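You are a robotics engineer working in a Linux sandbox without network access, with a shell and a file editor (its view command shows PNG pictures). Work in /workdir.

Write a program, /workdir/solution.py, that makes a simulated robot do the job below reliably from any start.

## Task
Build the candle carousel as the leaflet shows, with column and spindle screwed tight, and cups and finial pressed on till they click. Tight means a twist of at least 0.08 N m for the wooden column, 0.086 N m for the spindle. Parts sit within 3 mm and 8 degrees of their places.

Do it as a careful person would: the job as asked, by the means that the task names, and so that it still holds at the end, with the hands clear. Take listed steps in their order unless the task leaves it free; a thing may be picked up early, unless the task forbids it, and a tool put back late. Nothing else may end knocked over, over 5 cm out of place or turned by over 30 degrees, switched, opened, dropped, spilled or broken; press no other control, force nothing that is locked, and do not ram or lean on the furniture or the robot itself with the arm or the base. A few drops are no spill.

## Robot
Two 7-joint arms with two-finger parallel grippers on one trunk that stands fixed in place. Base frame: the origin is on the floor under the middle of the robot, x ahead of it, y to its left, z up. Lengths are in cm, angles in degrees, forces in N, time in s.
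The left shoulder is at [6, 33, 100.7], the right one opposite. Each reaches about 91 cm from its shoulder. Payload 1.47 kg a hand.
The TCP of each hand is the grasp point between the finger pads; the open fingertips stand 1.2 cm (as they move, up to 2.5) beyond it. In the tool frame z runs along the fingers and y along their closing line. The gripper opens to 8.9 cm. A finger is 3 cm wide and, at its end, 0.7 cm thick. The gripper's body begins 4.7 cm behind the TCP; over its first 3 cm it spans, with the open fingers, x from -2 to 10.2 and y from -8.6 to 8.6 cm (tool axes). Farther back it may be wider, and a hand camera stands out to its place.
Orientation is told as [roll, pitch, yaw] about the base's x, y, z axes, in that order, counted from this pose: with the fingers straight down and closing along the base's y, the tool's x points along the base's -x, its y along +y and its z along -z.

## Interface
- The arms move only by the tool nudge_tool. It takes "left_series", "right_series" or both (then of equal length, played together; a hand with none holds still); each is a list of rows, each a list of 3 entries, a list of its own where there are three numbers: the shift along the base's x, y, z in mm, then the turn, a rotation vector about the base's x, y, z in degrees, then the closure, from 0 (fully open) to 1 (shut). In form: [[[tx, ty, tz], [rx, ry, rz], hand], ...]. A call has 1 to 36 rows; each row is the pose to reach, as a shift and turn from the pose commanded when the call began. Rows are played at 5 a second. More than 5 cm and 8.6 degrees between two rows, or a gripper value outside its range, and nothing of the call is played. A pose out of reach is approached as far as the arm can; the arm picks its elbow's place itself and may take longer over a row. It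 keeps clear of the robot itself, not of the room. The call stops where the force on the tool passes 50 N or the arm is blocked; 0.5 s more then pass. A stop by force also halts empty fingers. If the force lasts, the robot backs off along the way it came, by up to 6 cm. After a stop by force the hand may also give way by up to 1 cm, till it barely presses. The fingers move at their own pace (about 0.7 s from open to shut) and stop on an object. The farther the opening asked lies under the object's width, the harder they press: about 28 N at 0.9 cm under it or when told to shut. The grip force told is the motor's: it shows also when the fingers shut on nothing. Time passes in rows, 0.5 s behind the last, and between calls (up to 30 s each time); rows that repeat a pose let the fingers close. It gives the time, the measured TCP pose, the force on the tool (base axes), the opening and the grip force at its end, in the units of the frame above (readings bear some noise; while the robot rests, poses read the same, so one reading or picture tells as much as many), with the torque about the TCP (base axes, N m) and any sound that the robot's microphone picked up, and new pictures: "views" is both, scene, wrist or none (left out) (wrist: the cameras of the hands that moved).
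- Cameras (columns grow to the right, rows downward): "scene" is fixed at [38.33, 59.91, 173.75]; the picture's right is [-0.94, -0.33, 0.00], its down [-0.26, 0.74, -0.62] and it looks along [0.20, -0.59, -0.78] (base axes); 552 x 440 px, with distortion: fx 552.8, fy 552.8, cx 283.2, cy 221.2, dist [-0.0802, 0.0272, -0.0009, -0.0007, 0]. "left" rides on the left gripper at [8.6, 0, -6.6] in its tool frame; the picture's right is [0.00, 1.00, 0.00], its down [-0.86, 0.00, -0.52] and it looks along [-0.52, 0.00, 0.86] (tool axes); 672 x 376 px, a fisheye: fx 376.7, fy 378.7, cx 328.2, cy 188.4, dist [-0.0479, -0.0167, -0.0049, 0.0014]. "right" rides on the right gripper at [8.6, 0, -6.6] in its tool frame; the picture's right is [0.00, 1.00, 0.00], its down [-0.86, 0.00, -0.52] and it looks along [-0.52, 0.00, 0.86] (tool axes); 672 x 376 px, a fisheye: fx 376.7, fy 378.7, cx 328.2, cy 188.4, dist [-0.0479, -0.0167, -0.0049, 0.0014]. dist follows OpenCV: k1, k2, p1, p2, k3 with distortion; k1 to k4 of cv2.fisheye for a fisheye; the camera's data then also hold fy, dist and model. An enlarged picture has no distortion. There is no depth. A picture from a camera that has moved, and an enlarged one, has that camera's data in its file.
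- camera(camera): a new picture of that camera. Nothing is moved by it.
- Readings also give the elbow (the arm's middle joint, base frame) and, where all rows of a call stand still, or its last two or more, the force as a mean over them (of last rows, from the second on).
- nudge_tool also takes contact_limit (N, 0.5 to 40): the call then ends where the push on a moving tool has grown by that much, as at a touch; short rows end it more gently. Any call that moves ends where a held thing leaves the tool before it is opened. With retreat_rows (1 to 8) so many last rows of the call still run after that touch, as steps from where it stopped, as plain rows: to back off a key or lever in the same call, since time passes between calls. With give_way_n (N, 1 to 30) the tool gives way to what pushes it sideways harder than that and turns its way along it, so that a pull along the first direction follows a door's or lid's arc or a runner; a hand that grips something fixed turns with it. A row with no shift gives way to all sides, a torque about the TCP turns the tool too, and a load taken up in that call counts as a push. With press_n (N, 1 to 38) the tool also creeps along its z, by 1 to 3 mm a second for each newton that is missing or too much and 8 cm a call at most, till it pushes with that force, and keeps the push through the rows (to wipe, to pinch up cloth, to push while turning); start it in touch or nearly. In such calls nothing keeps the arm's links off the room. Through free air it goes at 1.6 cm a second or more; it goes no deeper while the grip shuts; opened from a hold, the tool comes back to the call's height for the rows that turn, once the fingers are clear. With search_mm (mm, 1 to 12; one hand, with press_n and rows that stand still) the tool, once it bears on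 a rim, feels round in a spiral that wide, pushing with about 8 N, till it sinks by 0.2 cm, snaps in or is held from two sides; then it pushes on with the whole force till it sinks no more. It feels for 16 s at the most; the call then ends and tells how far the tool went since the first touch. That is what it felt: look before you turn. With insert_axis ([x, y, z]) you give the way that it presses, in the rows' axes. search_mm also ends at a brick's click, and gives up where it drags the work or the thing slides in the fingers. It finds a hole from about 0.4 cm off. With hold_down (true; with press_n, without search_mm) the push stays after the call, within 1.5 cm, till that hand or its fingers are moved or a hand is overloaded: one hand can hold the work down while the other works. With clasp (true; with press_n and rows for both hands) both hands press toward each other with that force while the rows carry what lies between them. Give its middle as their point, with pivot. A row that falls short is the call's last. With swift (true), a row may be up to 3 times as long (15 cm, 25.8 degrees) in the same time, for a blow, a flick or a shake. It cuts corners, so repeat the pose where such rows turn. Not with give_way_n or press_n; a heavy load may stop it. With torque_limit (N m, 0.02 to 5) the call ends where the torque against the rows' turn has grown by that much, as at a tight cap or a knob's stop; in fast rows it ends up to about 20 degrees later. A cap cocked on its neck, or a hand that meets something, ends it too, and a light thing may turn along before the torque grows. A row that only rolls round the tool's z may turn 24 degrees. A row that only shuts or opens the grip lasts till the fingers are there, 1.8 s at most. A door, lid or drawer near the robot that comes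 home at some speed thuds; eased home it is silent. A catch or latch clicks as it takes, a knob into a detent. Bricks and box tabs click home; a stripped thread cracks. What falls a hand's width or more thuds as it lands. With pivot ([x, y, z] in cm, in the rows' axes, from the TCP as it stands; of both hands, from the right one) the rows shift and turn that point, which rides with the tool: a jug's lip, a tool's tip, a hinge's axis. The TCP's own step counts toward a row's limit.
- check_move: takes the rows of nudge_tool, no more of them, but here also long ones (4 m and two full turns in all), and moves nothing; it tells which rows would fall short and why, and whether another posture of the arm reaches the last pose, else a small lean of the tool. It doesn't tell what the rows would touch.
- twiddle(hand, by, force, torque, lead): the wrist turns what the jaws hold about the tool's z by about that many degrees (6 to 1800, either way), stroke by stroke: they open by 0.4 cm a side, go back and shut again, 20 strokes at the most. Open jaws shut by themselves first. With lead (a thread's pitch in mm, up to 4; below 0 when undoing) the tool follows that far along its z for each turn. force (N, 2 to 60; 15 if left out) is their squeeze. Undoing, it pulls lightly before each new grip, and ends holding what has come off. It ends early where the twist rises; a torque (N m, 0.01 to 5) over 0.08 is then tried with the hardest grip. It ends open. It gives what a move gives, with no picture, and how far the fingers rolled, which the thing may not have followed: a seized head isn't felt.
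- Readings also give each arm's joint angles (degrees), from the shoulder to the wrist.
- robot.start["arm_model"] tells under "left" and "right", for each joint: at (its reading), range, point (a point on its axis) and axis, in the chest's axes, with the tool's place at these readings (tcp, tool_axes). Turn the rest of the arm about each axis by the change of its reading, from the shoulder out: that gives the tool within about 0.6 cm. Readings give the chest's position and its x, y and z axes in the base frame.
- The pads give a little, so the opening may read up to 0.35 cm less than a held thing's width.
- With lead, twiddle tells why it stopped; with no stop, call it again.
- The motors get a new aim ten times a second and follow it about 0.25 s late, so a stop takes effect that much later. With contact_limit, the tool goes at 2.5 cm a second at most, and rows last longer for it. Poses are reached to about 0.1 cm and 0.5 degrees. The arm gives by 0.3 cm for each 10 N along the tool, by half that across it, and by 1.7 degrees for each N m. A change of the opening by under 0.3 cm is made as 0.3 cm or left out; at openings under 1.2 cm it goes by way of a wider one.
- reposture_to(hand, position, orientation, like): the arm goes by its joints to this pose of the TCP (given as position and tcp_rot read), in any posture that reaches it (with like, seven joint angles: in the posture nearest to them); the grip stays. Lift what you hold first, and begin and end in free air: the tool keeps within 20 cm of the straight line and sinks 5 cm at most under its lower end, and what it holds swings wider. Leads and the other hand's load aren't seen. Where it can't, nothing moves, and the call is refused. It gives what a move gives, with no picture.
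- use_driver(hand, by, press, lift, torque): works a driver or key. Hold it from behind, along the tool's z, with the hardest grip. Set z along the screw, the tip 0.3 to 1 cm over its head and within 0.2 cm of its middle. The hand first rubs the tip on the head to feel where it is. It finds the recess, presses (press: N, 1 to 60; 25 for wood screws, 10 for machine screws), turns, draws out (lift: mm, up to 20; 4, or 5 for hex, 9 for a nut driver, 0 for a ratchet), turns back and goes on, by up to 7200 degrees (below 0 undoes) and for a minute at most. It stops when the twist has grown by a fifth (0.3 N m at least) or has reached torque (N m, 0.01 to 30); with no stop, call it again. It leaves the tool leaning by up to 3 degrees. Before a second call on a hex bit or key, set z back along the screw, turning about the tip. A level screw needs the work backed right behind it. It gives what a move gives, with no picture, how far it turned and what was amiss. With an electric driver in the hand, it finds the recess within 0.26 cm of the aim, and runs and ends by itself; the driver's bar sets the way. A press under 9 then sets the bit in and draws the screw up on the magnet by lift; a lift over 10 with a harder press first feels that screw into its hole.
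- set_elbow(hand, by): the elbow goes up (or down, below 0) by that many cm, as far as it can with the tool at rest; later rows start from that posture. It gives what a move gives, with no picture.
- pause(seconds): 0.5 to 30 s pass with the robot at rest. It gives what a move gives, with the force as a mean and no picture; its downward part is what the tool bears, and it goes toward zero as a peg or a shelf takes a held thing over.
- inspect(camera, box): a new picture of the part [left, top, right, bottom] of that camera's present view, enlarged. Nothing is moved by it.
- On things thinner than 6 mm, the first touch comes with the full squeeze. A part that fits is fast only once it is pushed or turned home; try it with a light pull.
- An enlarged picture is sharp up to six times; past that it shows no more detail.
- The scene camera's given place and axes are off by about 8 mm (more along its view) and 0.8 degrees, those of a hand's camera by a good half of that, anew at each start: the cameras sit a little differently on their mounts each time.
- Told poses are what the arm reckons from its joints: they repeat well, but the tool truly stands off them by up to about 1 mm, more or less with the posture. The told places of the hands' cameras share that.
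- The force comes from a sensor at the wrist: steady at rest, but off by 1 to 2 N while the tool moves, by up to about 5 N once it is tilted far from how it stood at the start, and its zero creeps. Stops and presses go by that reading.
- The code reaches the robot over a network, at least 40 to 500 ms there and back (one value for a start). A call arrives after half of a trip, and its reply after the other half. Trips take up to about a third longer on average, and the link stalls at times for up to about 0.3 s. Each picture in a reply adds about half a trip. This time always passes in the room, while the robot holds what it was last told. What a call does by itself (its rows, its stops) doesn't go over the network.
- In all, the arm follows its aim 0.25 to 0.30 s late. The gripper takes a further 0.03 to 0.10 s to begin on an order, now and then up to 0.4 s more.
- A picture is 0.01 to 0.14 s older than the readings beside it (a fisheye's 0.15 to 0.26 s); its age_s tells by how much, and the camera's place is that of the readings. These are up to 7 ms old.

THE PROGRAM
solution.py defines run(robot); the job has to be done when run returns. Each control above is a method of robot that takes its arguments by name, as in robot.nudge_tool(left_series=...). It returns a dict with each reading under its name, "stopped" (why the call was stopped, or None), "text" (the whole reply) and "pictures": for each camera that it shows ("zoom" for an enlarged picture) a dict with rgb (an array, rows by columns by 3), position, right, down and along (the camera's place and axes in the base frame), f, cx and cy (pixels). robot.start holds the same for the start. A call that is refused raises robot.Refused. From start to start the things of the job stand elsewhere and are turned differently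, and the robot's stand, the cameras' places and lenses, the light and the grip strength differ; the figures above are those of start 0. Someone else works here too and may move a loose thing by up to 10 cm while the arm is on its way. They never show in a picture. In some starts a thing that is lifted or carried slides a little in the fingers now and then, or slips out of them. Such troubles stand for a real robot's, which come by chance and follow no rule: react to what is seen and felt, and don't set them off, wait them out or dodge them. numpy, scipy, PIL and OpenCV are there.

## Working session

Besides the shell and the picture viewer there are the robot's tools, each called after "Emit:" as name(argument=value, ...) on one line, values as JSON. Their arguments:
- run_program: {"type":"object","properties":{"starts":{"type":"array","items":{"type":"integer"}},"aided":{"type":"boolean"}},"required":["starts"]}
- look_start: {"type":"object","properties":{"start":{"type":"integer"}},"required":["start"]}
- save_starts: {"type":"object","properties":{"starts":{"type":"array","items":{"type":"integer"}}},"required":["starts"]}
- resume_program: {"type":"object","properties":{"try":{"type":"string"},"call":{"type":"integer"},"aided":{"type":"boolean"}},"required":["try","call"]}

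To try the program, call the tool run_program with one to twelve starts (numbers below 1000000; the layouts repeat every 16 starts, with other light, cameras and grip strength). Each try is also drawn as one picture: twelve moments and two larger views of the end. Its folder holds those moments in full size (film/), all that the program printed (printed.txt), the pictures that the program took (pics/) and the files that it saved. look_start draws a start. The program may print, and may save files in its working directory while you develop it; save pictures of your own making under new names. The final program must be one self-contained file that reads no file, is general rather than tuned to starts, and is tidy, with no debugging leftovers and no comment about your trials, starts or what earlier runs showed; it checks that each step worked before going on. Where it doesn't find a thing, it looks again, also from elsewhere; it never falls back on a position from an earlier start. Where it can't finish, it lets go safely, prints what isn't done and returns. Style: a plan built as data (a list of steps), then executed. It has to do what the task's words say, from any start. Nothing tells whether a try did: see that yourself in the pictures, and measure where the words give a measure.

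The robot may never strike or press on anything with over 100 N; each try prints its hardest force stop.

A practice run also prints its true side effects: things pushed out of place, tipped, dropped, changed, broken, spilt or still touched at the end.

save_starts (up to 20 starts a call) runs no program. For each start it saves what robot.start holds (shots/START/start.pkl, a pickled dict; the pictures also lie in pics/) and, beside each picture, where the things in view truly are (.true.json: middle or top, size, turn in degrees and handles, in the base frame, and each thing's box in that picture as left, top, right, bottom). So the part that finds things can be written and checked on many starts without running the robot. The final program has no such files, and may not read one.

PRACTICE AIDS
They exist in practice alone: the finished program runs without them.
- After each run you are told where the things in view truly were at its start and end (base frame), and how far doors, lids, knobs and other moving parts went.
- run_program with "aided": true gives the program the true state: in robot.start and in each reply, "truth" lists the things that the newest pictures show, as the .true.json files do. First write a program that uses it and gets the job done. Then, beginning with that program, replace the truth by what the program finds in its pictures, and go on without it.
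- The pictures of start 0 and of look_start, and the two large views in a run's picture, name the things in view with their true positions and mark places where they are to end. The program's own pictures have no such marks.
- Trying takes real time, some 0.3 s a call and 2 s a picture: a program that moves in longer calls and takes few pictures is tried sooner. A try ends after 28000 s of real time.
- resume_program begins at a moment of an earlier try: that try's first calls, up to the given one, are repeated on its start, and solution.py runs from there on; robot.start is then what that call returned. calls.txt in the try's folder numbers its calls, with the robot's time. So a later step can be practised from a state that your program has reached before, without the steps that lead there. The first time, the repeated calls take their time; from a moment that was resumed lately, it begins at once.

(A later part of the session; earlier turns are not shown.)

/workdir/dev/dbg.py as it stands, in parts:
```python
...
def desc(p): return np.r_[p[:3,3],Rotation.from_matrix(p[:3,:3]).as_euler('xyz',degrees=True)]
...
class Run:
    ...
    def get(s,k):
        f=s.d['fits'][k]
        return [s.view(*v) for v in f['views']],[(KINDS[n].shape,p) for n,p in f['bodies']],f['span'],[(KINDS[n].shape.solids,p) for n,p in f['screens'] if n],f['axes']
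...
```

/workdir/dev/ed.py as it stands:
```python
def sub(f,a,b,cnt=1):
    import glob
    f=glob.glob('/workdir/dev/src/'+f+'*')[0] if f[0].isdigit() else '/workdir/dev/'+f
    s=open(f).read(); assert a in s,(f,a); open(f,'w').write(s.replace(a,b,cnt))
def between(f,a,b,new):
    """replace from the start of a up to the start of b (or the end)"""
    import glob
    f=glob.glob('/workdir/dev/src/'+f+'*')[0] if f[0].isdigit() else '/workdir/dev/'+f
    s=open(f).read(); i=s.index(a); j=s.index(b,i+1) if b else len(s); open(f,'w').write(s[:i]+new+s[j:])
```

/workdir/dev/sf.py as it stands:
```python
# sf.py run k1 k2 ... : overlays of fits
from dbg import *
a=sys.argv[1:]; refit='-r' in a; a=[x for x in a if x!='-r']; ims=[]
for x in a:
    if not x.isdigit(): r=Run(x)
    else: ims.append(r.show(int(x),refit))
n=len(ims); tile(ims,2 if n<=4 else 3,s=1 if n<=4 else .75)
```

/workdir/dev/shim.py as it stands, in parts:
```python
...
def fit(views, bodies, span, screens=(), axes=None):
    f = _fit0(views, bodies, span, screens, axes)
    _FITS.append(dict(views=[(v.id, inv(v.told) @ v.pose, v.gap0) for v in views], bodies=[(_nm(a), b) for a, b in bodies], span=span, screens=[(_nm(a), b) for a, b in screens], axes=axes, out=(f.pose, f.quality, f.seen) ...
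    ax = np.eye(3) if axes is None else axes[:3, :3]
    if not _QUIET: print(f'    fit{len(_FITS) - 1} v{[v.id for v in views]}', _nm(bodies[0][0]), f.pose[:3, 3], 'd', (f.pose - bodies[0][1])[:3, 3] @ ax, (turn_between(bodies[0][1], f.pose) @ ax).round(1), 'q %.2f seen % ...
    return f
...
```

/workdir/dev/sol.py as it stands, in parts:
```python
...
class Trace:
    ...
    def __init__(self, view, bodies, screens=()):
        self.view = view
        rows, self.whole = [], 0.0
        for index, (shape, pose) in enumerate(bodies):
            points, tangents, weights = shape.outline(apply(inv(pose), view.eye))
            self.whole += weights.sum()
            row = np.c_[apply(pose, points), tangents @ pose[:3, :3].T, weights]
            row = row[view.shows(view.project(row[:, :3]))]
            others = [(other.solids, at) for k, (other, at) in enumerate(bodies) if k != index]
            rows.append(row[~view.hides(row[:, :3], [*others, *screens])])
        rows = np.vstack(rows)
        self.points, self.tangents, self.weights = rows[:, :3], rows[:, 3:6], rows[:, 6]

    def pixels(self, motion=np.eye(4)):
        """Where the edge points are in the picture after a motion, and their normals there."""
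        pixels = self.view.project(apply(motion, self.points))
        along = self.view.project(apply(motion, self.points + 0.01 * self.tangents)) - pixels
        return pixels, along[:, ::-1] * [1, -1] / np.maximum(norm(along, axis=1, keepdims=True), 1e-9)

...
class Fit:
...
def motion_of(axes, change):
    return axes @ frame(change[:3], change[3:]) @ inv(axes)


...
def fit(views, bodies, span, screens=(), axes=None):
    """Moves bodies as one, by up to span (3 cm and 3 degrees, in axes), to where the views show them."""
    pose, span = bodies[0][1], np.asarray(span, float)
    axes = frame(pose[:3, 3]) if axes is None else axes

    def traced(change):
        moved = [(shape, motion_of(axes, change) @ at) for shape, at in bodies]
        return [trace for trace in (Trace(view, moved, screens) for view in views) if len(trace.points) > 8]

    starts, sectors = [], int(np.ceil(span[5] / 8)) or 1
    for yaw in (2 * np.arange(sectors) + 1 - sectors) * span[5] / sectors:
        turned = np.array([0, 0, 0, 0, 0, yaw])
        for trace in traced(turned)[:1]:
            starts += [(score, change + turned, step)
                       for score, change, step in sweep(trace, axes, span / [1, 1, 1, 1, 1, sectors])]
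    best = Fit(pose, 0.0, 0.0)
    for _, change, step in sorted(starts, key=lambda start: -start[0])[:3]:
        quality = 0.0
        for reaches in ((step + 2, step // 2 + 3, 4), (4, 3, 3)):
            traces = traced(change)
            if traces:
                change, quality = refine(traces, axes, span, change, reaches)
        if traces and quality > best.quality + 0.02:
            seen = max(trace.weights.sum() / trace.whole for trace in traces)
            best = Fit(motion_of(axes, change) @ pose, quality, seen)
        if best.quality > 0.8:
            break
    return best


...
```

```bash
cd /workdir && for s in 5 6 14; do ./lg 016_start$s 'step 16' 330 | sed '/step 17/,$d' | grep -v Stopped | tail -n +4 | sed 's/ q \[.*//; s/the commanded pose.*//; s/nudge left_se/n/' | grep -v -E 'twidd' | sed -n '1p;4p;7,17p' ; done; ./lg 016_start12 'lowered' 300 | head -9
```

```text
 #209 n=25 t 576.2 [74.91,28.01,90.04] [-0.2,4.8,177.6] F [0.8,-0.5,0.2] T [0.08,0.15,0.0] g 4.16
 #212 n=8 contact=6 t 580.4 [75.06,27.88,85.94] [0.2,5.0,178.1] F [0.9,-0.5,0.1] T [0.09,0.16,0.0] g 2.84
 #215 n=31 t 590.6 [59.57,-1.4,99.41] [0.6,5.2,143.1] F [0.7,-0.4,-0.3] T [0.07,0.13,0.0] g 1.59
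 fit107 v[49] spindle [59.2 -1.35 88.09] d [-0.4 0.03 -0.11] [0.1 -2.2 0.] q 0.82 seen 0.69 
 fit108 v[50,49] column [60.33 -2.45 76.03] d [-0.09 -0.1 -0.09] [0. -0. 0.] q 0.69 seen 0.33 
 #218 n=6 t 593.3 [60.38,-2.22,99.32] [0.7,7.4,142.6] F [0.9,-0.6,-0.1] T [0.1,0.16,-0.03] g 1.59
 #219 n=1 t 594.2 [60.35,-2.13,99.29] [0.7,7.4,143.1] F [0.9,-0.7,-0.5] T [0.11,0.16,-0.03] g 1.59
 #220 n=17 contact=3 t 597.3 [60.38,-2.15,97.44] [0.7,7.4,143.1] F [1.1,-0.4,0.4] T [0.04,0.17,-0.02] g 1.59 stopped in row 12 (left touch
 lowered [-0.03 -0.01 1.03]
 #221 n=10 press_n=6 search_=3 insert_=[0,0,-1] t 614.6 [60.51,-2.34,97.3] [0.0,7.8,142.4] F [2.6,0.1,4.6] T [0.05,0.04,-0.01] g 1.59 the left tool went since the first touch: [0.13,-0.18,-0.13]
 #222 n=3 t 615.9 [60.47,-2.39,97.31] [0.1,7.4,143.0] F [2.0,0.0,3.0] T [0.17,0.08,0.0] g 1.59
 felt [0.14 -0.16 0.9]
 #223 n=2 t 617.2 [60.47,-2.39,97.2] [0.5,7.2,143.0] F [0.8,-0.5,0.1] T [0.08,0.15,-0.02] g 2.88 heard: thud
 #213 n=24 t 566.7 [72.47,28.61,89.95] [-0.2,-0.1,178.7] F [-0.2,0.1,0.0] T [-0.05,-0.02,-0.01] g 4.03
 #216 n=8 contact=6 t 570.3 [72.59,28.42,85.91] [-0.2,-0.1,178.2] F [0.0,0.2,0.5] T [-0.06,-0.02,-0.01] g 2.85
 #219 n=30 t 580.2 [59.38,-1.89,99.33] [0.5,-0.1,142.6] F [0.0,0.1,-0.3] T [-0.04,0.01,-0.02] g 1.56
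 fit105 v[49] spindle [58.93 -1.72 87.98] d [-0.47 0.04 0.01] [0.1 -2.4 0.] q 0.90 seen 0.74 
 fit106 v[50,49] column [60.01 -2.69 75.92] d [-0.09 -0.09 -0.14] [-0. -0. 0.] q 0.74 seen 0.36 
 #222 n=6 t 582.9 [60.15,-2.57,99.25] [0.2,2.2,143.1] F [-0.2,0.2,-0.3] T [-0.05,-0.02,-0.02] g 1.56
 #223 n=1 t 583.7 [60.04,-2.6,99.26] [0.5,2.6,142.6] F [-0.2,0.2,-0.4] T [-0.06,-0.02,-0.02] g 1.56
 #224 n=17 contact=3 t 586.6 [60.05,-2.61,97.49] [0.5,2.6,142.6] F [-0.2,0.1,0.9] T [-0.04,-0.01,-0.01] g 1.56 stopped in row 11 (left touch
 lowered [-0.02 -0.1 1.18]
 #225 n=10 press_n=6 search_=3 insert_=[0,0,-1] t 603.9 [60.24,-2.77,97.4] [0.4,2.7,142.7] F [0.9,1.2,5.1] T [0.08,-0.14,-0.02] g 1.56 the left tool went since the first touch: [0.16,-0.14,-0.1]
 #226 n=3 t 605.1 [60.06,-2.84,97.41] [0.5,2.5,142.6] F [0.0,0.0,0.8] T [-0.02,-0.03,-0.02] g 1.56
 felt [-0.03 -0.32 1.1]
 #227 n=2 t 606.4 [60.09,-2.84,97.28] [0.5,2.5,142.6] F [-0.1,0.1,0.1] T [-0.04,0.0,-0.02] g 2.89
 #205 n=26 t 613.8 [75.6,26.21,90.0] [0.3,4.8,169.1] F [-0.1,0.0,0.0] T [-0.01,0.0,0.01] g 4.06
 #208 n=8 contact=6 t 618.8 [75.5,26.26,86.01] [-0.1,4.9,169.1] F [0.2,-0.2,0.1] T [0.03,0.03,0.0] g 2.85
 #211 n=31 t 629.5 [59.27,-2.3,99.28] [0.0,5.2,153.0] F [-0.2,-0.1,-0.7] T [0.01,-0.02,0.01] g 1.6
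 fit107 v[49] spindle [59.34 -2.29 87.8] d [0.02 -0. 0.08] [-0. 0.1 -0.] q 0.82 seen 0.74 
 fit108 v[50,49] column [60.21 -2.69 75.94] d [-0.04 0.19 -0.02] [0. -0. 0.] q 0.70 seen 0.33 
 #214 n=5 t 632.9 [60.07,-2.62,99.42] [0.0,5.2,153.0] F [-0.1,-0.2,-0.7] T [0.03,0.0,0.01] g 1.6
 #215 n=1 t 634.1 [60.2,-2.59,99.39] [0.5,5.1,153.6] F [-0.1,0.0,-0.9] T [-0.01,0.0,0.01] g 1.6
 #216 n=17 contact=3 t 636.8 [60.18,-2.67,98.15] [0.4,5.2,153.6] F [-0.1,-0.6,0.0] T [0.0,-0.01,0.01] g 1.6 stopped in row 9 (left touch
 lowered [0.02 -0.1 1.67]
 #217 n=10 press_n=6 search_=3 insert_=[0,0,-1] t 654.2 [60.23,-2.55,98.15] [1.0,5.5,153.1] F [-2.1,-4.2,5.6] T [-0.12,0.09,0.02] g 1.6 the left tool went since the first touch: [0.03,0.11,-0.01]
 #218 n=3 t 655.7 [60.22,-2.52,98.16] [0.8,5.2,153.4] F [-0.3,-3.4,0.9] T [-0.15,0.04,0.01] g 1.6
 felt [0.02 -0.02 1.68]
 #219 n=2 t 657.2 [60.36,-2.33,98.02] [0.8,5.2,153.9] F [-0.1,-0.2,0.0] T [0.03,-0.01,0.02] g 2.89
 lowered [0.02 -0.01 0.57]
 #55 nudge left_se=10 press_n=6 search_=3 insert_=[0,0,-1] t 175.9 [61.35,2.49,78.85] [0.9,1.3,153.3] F [-4.2,-2.9,6.7] T [-0.13,0.1,-0.01] g 2.96 the left tool went since the first touch: [0.1,1.01,-0.05] q [15,44,18,86,-15,51,10]
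 #56 nudge left_se=3 t 177.5 [61.54,2.72,78.88] [0.6,1.0,153.6] F [-1.6,-1.7,0.2] T [-0.11,0.05,-0.01] g 2.96 q [15,44,18,86,-15,51,10]
 felt [0.34 1.24 0.]
 #57 nudge left_se=2 t 179.0 [61.73,2.85,78.86] [0.1,1.0,153.6] F [0.1,0.4,-0.2] T [-0.06,0.02,-0.01] g 4.32 q [15,44,17,86,-15,52,11]
 #58 nudge left_se=8 t 181.6 [61.67,2.85,82.91] [0.1,1.0,153.6] F [0.1,0.3,-0.4] T [-0.03,0.01,-0.01] g 4.32 q [15,40,18,85,-14,56,10]
 fit69 v[18] tree [61.59 2.7 75.14] d [-0.03 0. -0.05] [0.5 -0.2 0.] q 0.95 seen 0.94 TRUE dxy [-0.03 0.01] z [75.2,81.6] yaw -89.0 tilt 0
 fit70 v[18] base [60.15 -3.95 73.99] d [-0.03 0.09 -0.03] [0. -0. -0.1] q 0.08 seen 0.21 TRUE dxy [-0.36 -1.14] z [74.0,77.2] yaw -72.0 tilt 0
Stopped: the base can't be made out. Not done: tree 1,tree 2,tree 3,base to the work site,cup 1,cup 2,cup 3,column,disc,spindle,candle 1,candle 2,candle 3,hub,vane 1,vane 2,vane 3,vane 4,vane 5,vane 6,finial,hands clear
```

```bash
cd /workdir/dev && python3 sf.py 016_start5 107 016_start6 105 016_start14 107 016_start11 $(grep -o 'fit[0-9]*' ../runs/016_start11/printed.txt | tail -1 | cut -c4-); ../lg 016_start11 'step 16' 120 | grep fit
```

```text
 fit107 v[48] spindle [73.42 23.18 74.57] d [-0.18 0.1 -0.03] [-0.1 0.2 0.] q 0.98 seen 0.86 
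 fit108 v[49] spindle [59.47 -2.47 88.08] d [0.16 0.01 -0.08] [-0.2 0.8 0.] q 0.92 seen 0.71 
 fit109 v[50,49] column [60.2 -3.12 75.96] d [0.07 -0.14 -0.14] [-0. 0. -0.] q 0.75 seen 0.36 
 fit110 v[51] spindle [60.21 -2.83 84.94] d [-0.13 -0.03 -0.26] [-0.2 0.4 -0.] q 0.97 seen 1.00 
 fit111 v[51] column [60.15 -2.91 75.98] d [-0.05 0.22 0.01] [0. 0. -0.] q 0.36 seen 0.33 
```

View /workdir/pics/m.png

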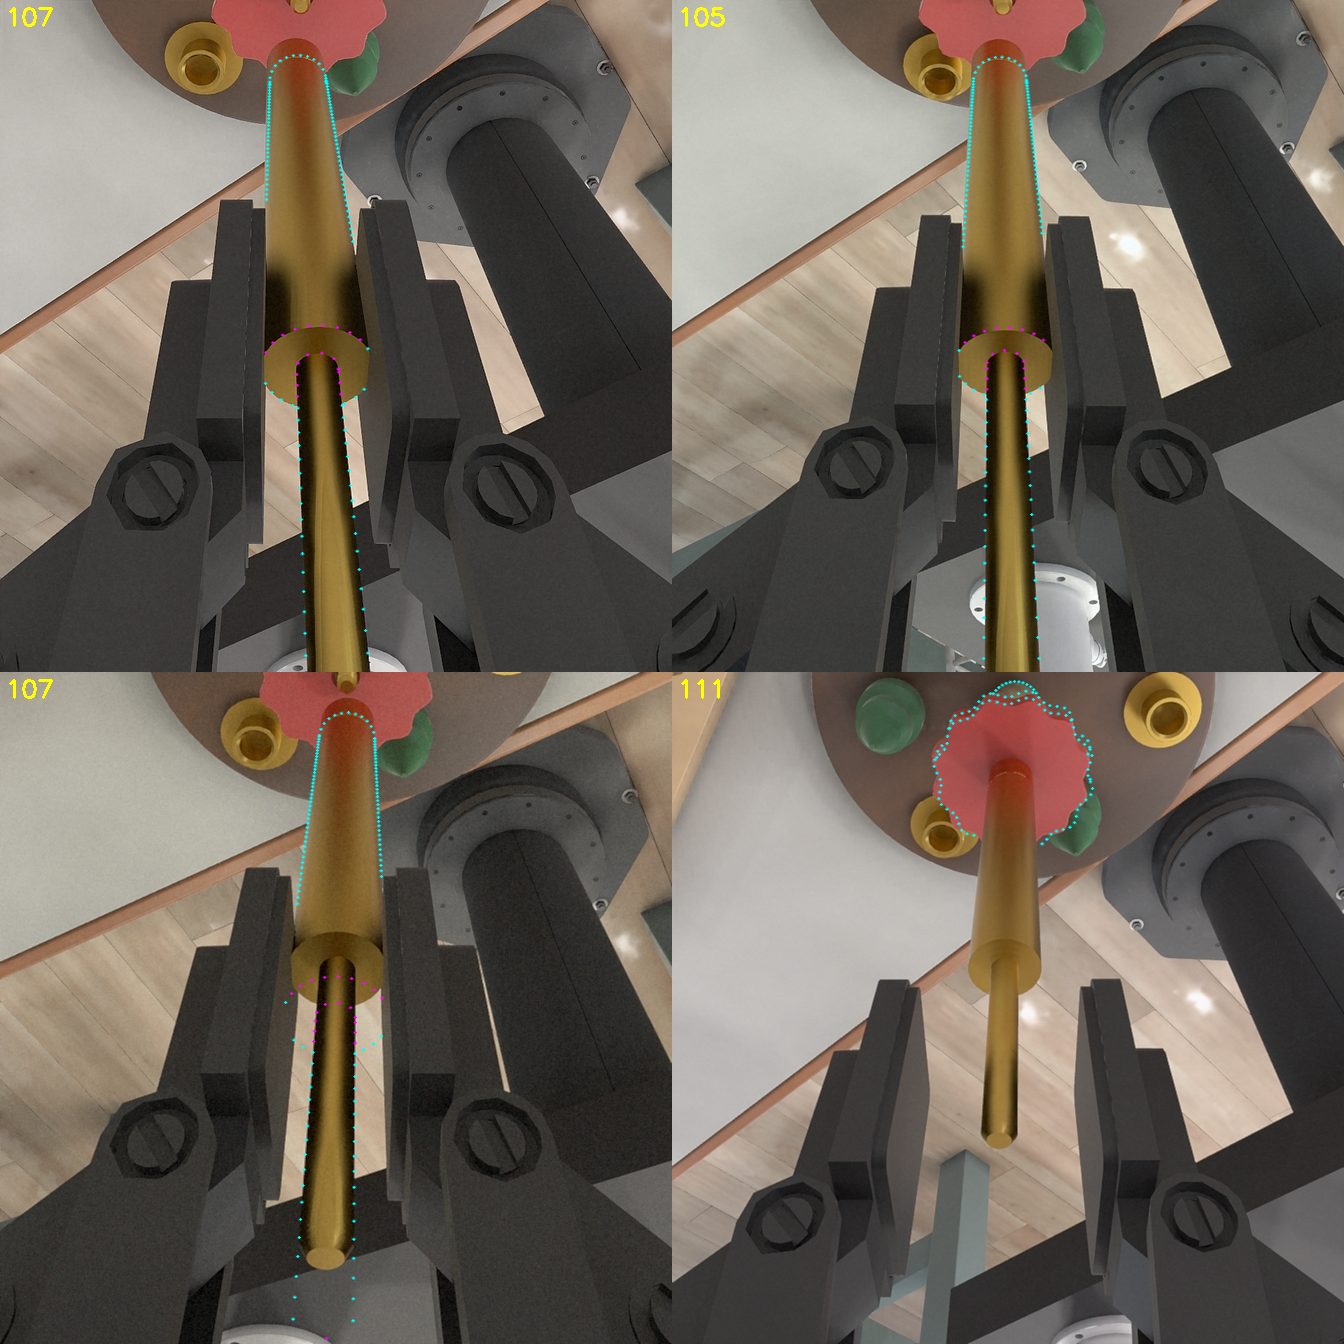

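```bash
cd /workdir/dev && cat > t.py <<'E'
from ed import *
sub('30','''        self.points, self.tangents, self.weights = rows[:, :3], rows[:, 3:6], rows[:, 6]
''','''        self.points, self.tangents, self.weights = rows[:, :3], rows[:, 3:6], rows[:, 6]
        self.seen = self.weights.sum() / whole
        # The short ends of a long thing count for as much as its sides.
        normals = self.pixels()[1]
        spread = (normals.T * self.weights) @ normals / max(self.weights.sum(), 1) + 0.03 * np.eye(2)
        self.weights = self.weights * np.einsum("ni,ij,nj->n", normals, inv(spread), normals) / 2
''')
sub('30','rows, self.whole = [], 0.0','rows, whole = [], 0.0')
sub('30','self.whole += weights','whole += weights')
sub('30','''            seen = max(trace.weights.sum() / trace.whole for trace in traces)
            best = Fit(motion_of(axes, change) @ pose, quality, seen)
        if best.quality > 0.8:''','''            best = Fit(motion_of(axes, change) @ pose, quality, max(trace.seen for trace in traces))
        if best.quality > 0.88:''')
sub('30','''    for _, change, step in sorted(starts, key=lambda start: -start[0])[:3]:
''','''    for _, change, step in [(0, np.zeros(6), 6)] + sorted(starts, key=lambda start: -start[0])[:3]:
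''')
E
python3 t.py; cat > held.py <<'E'
from dbg import *
import collections
R=collections.defaultdict(list)
for d in sorted(glob.glob('/workdir/runs/'+sys.argv[1])):
    r=Run(d.split('/')[-1])
    for k,f in enumerate(r.d['fits']):
        if abs(f['span'][1]-.15)<1e-6 and f['span'][0]<.5:
            views,b,sp,sc,ax=r.get(k)
            t=time.time(); g=fit(views,b,(1.2,.15,1.6,.5,15,.5),sc,ax); t=time.time()-t
            ch=lambda p:desc(inv(ax)@p@inv(b[0][1])@ax)[[0,2,4]].round(2)
            n=f['bodies'][0][0]; R[n].append([*ch(g.pose),g.quality,t])
            if norm((g.pose-f['out'][0])[:3,3])>.1 or norm((g.pose-b[0][1])[:3,3])>.25 or g.quality<.7: print(d[-7:],k,n,'old',ch(f['out'][0]),'%.2f'%f['out'][1],'new',ch(g.pose),'%.2f'%g.quality)
for n,v in R.items(): print(n,len(v),np.median(v,0).round(2),np.std(v,0).round(2),np.min(v,0)[3].round(2))
E
python3 held.py '01[36]_*'
```

```text
_start0 149 vane old [-0.07  0.02 -0.16] 0.72 new [-0.18  0.19 -0.85] 0.87
start13 96 cup old [ 0.13 -0.07  0.77] 0.95 new [-0.03  0.06 -0.28] 0.96
_start2 92 cup old [0.11 0.22 0.92] 0.94 new [0.11 0.22 0.93] 0.95
_start2 112 candle old [-0.06 -0.    0.29] 0.86 new [-0.11  0.03 -0.23] 0.96
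_start2 127 hub old [-0.15  0.02  3.43] 0.37 new [-0.1   1.16  0.07] 0.87
_start2 148 vane old [-0.1   0.08  0.61] 0.79 new [-0.25  0.23  0.05] 0.89
_start2 153 vane old [-0.02 -0.06  0.24] 0.78 new [-0.13  0.04 -0.09] 0.82
_start2 163 finial old [-0.2   0.11  0.14] 0.91 new [-0.26  0.16  0.99] 0.91
_start1 93 cup old [ 0.15 -0.11  1.15] 0.92 new [-0.02  0.03  0.11] 0.95
_start1 98 cup old [ 0.06 -0.13  0.74] 0.86 new [-0.12  0.02 -0.47] 0.91
_start1 118 candle old [ 0.01 -0.03 -0.63] 0.82 new [-0.11  0.09 -0.02] 0.70
_start1 159 vane old [-0.07  0.04 -0.77] 0.83 new [-0.14  0.14 -1.17] 0.86
_start1 166 vane old [-0.07 -0.02 -0.1 ] 0.76 new [-0.24  0.23 -1.2 ] 0.86
_start1 180 finial old [-0.17  0.13 -0.28] 0.91 new [-0.19  0.14 -0.17] 0.90
start10 87 cup old [-0.08 -0.04  0.04] 0.98 new [ 0.1  -0.19  1.31] 0.96
start11 83 cup old [ 0.12 -0.07  0.47] 0.95 new [-0.03  0.06 -0.42] 0.98
start14 107 spindle old [-0.    0.08  0.13] 0.82 new [-0.11  1.14  0.55] 0.93
start14 146 vane old [-0.   -0.08 -0.58] 0.83 new [ 0.05 -0.16 -0.23] 0.78
_start4 66 tree old [-0.02 -0.04 -0.13] 0.60 new [-0.05 -0.01 -0.5 ] 0.64
_start4 93 cup old [ 0.13 -0.06  0.5 ] 0.96 new [-0.04  0.09 -0.67] 0.97
_start5 87 cup old [ 0.17 -0.09  0.8 ] 0.96 new [ 0.01  0.04 -0.21] 0.96
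_start5 92 cup old [ 0.1  -0.04  0.56] 0.93 new [-0.08  0.1  -0.58] 0.99
_start5 107 spindle old [-0.01 -0.06 -2.22] 0.82 new [ 0.1  -0.13  0.25] 0.99
_start6 105 spindle old [-0.05  0.02 -2.43] 0.90 new [ 0.01 -0.    0.63] 0.97
_start7 79 cup old [-0.05  0.28  1.65] 0.95 new [-0.06  0.29  1.87] 0.95
_start8 109 candle old [-0.04  0.01 -0.47] 0.91 new [ 0.03 -0.06 -0.37] 0.92
_start8 157 vane old [-0.15 -0.03  0.51] 0.85 new [-0.25  0.09  0.11] 0.97
tree 40 [ 0.   -0.01 -0.32  0.91  0.1 ] [0.04 0.03 0.27 0.05 0.01] 0.64
cup 39 [ 0.04 -0.03  0.56  0.96  0.1 ] [0.07 0.1  0.62 0.02 0.01] 0.89
column 13 [ 0.03 -0.03 -0.27  0.85  0.13] [0.02 0.04 0.14 0.02 0.01] 0.82
disc 10 [-0.02  0.04 -0.38  0.84  0.11] [0.04 0.07 0.36 0.03 0.  ] 0.75
spindle 10 [ 0.06 -0.1   0.5   0.96  0.09] [0.06 0.37 0.21 0.03 0.01] 0.9
candle 18 [-0.08  0.02 -0.18  0.94  0.1 ] [0.07 0.05 0.33 0.06 0.05] 0.7
hub 6 [-0.02 -0.06  0.12  0.92  0.1 ] [0.05 0.45 0.11 0.02 0.01] 0.87
vane 36 [-0.02  0.    0.22  0.84  0.11] [0.08 0.08 0.8  0.04 0.01] 0.75
finial 5 [-0.18  0.14 -0.17  0.9   0.13] [0.14 0.1  1.14 0.04 0.05] 0.82
```

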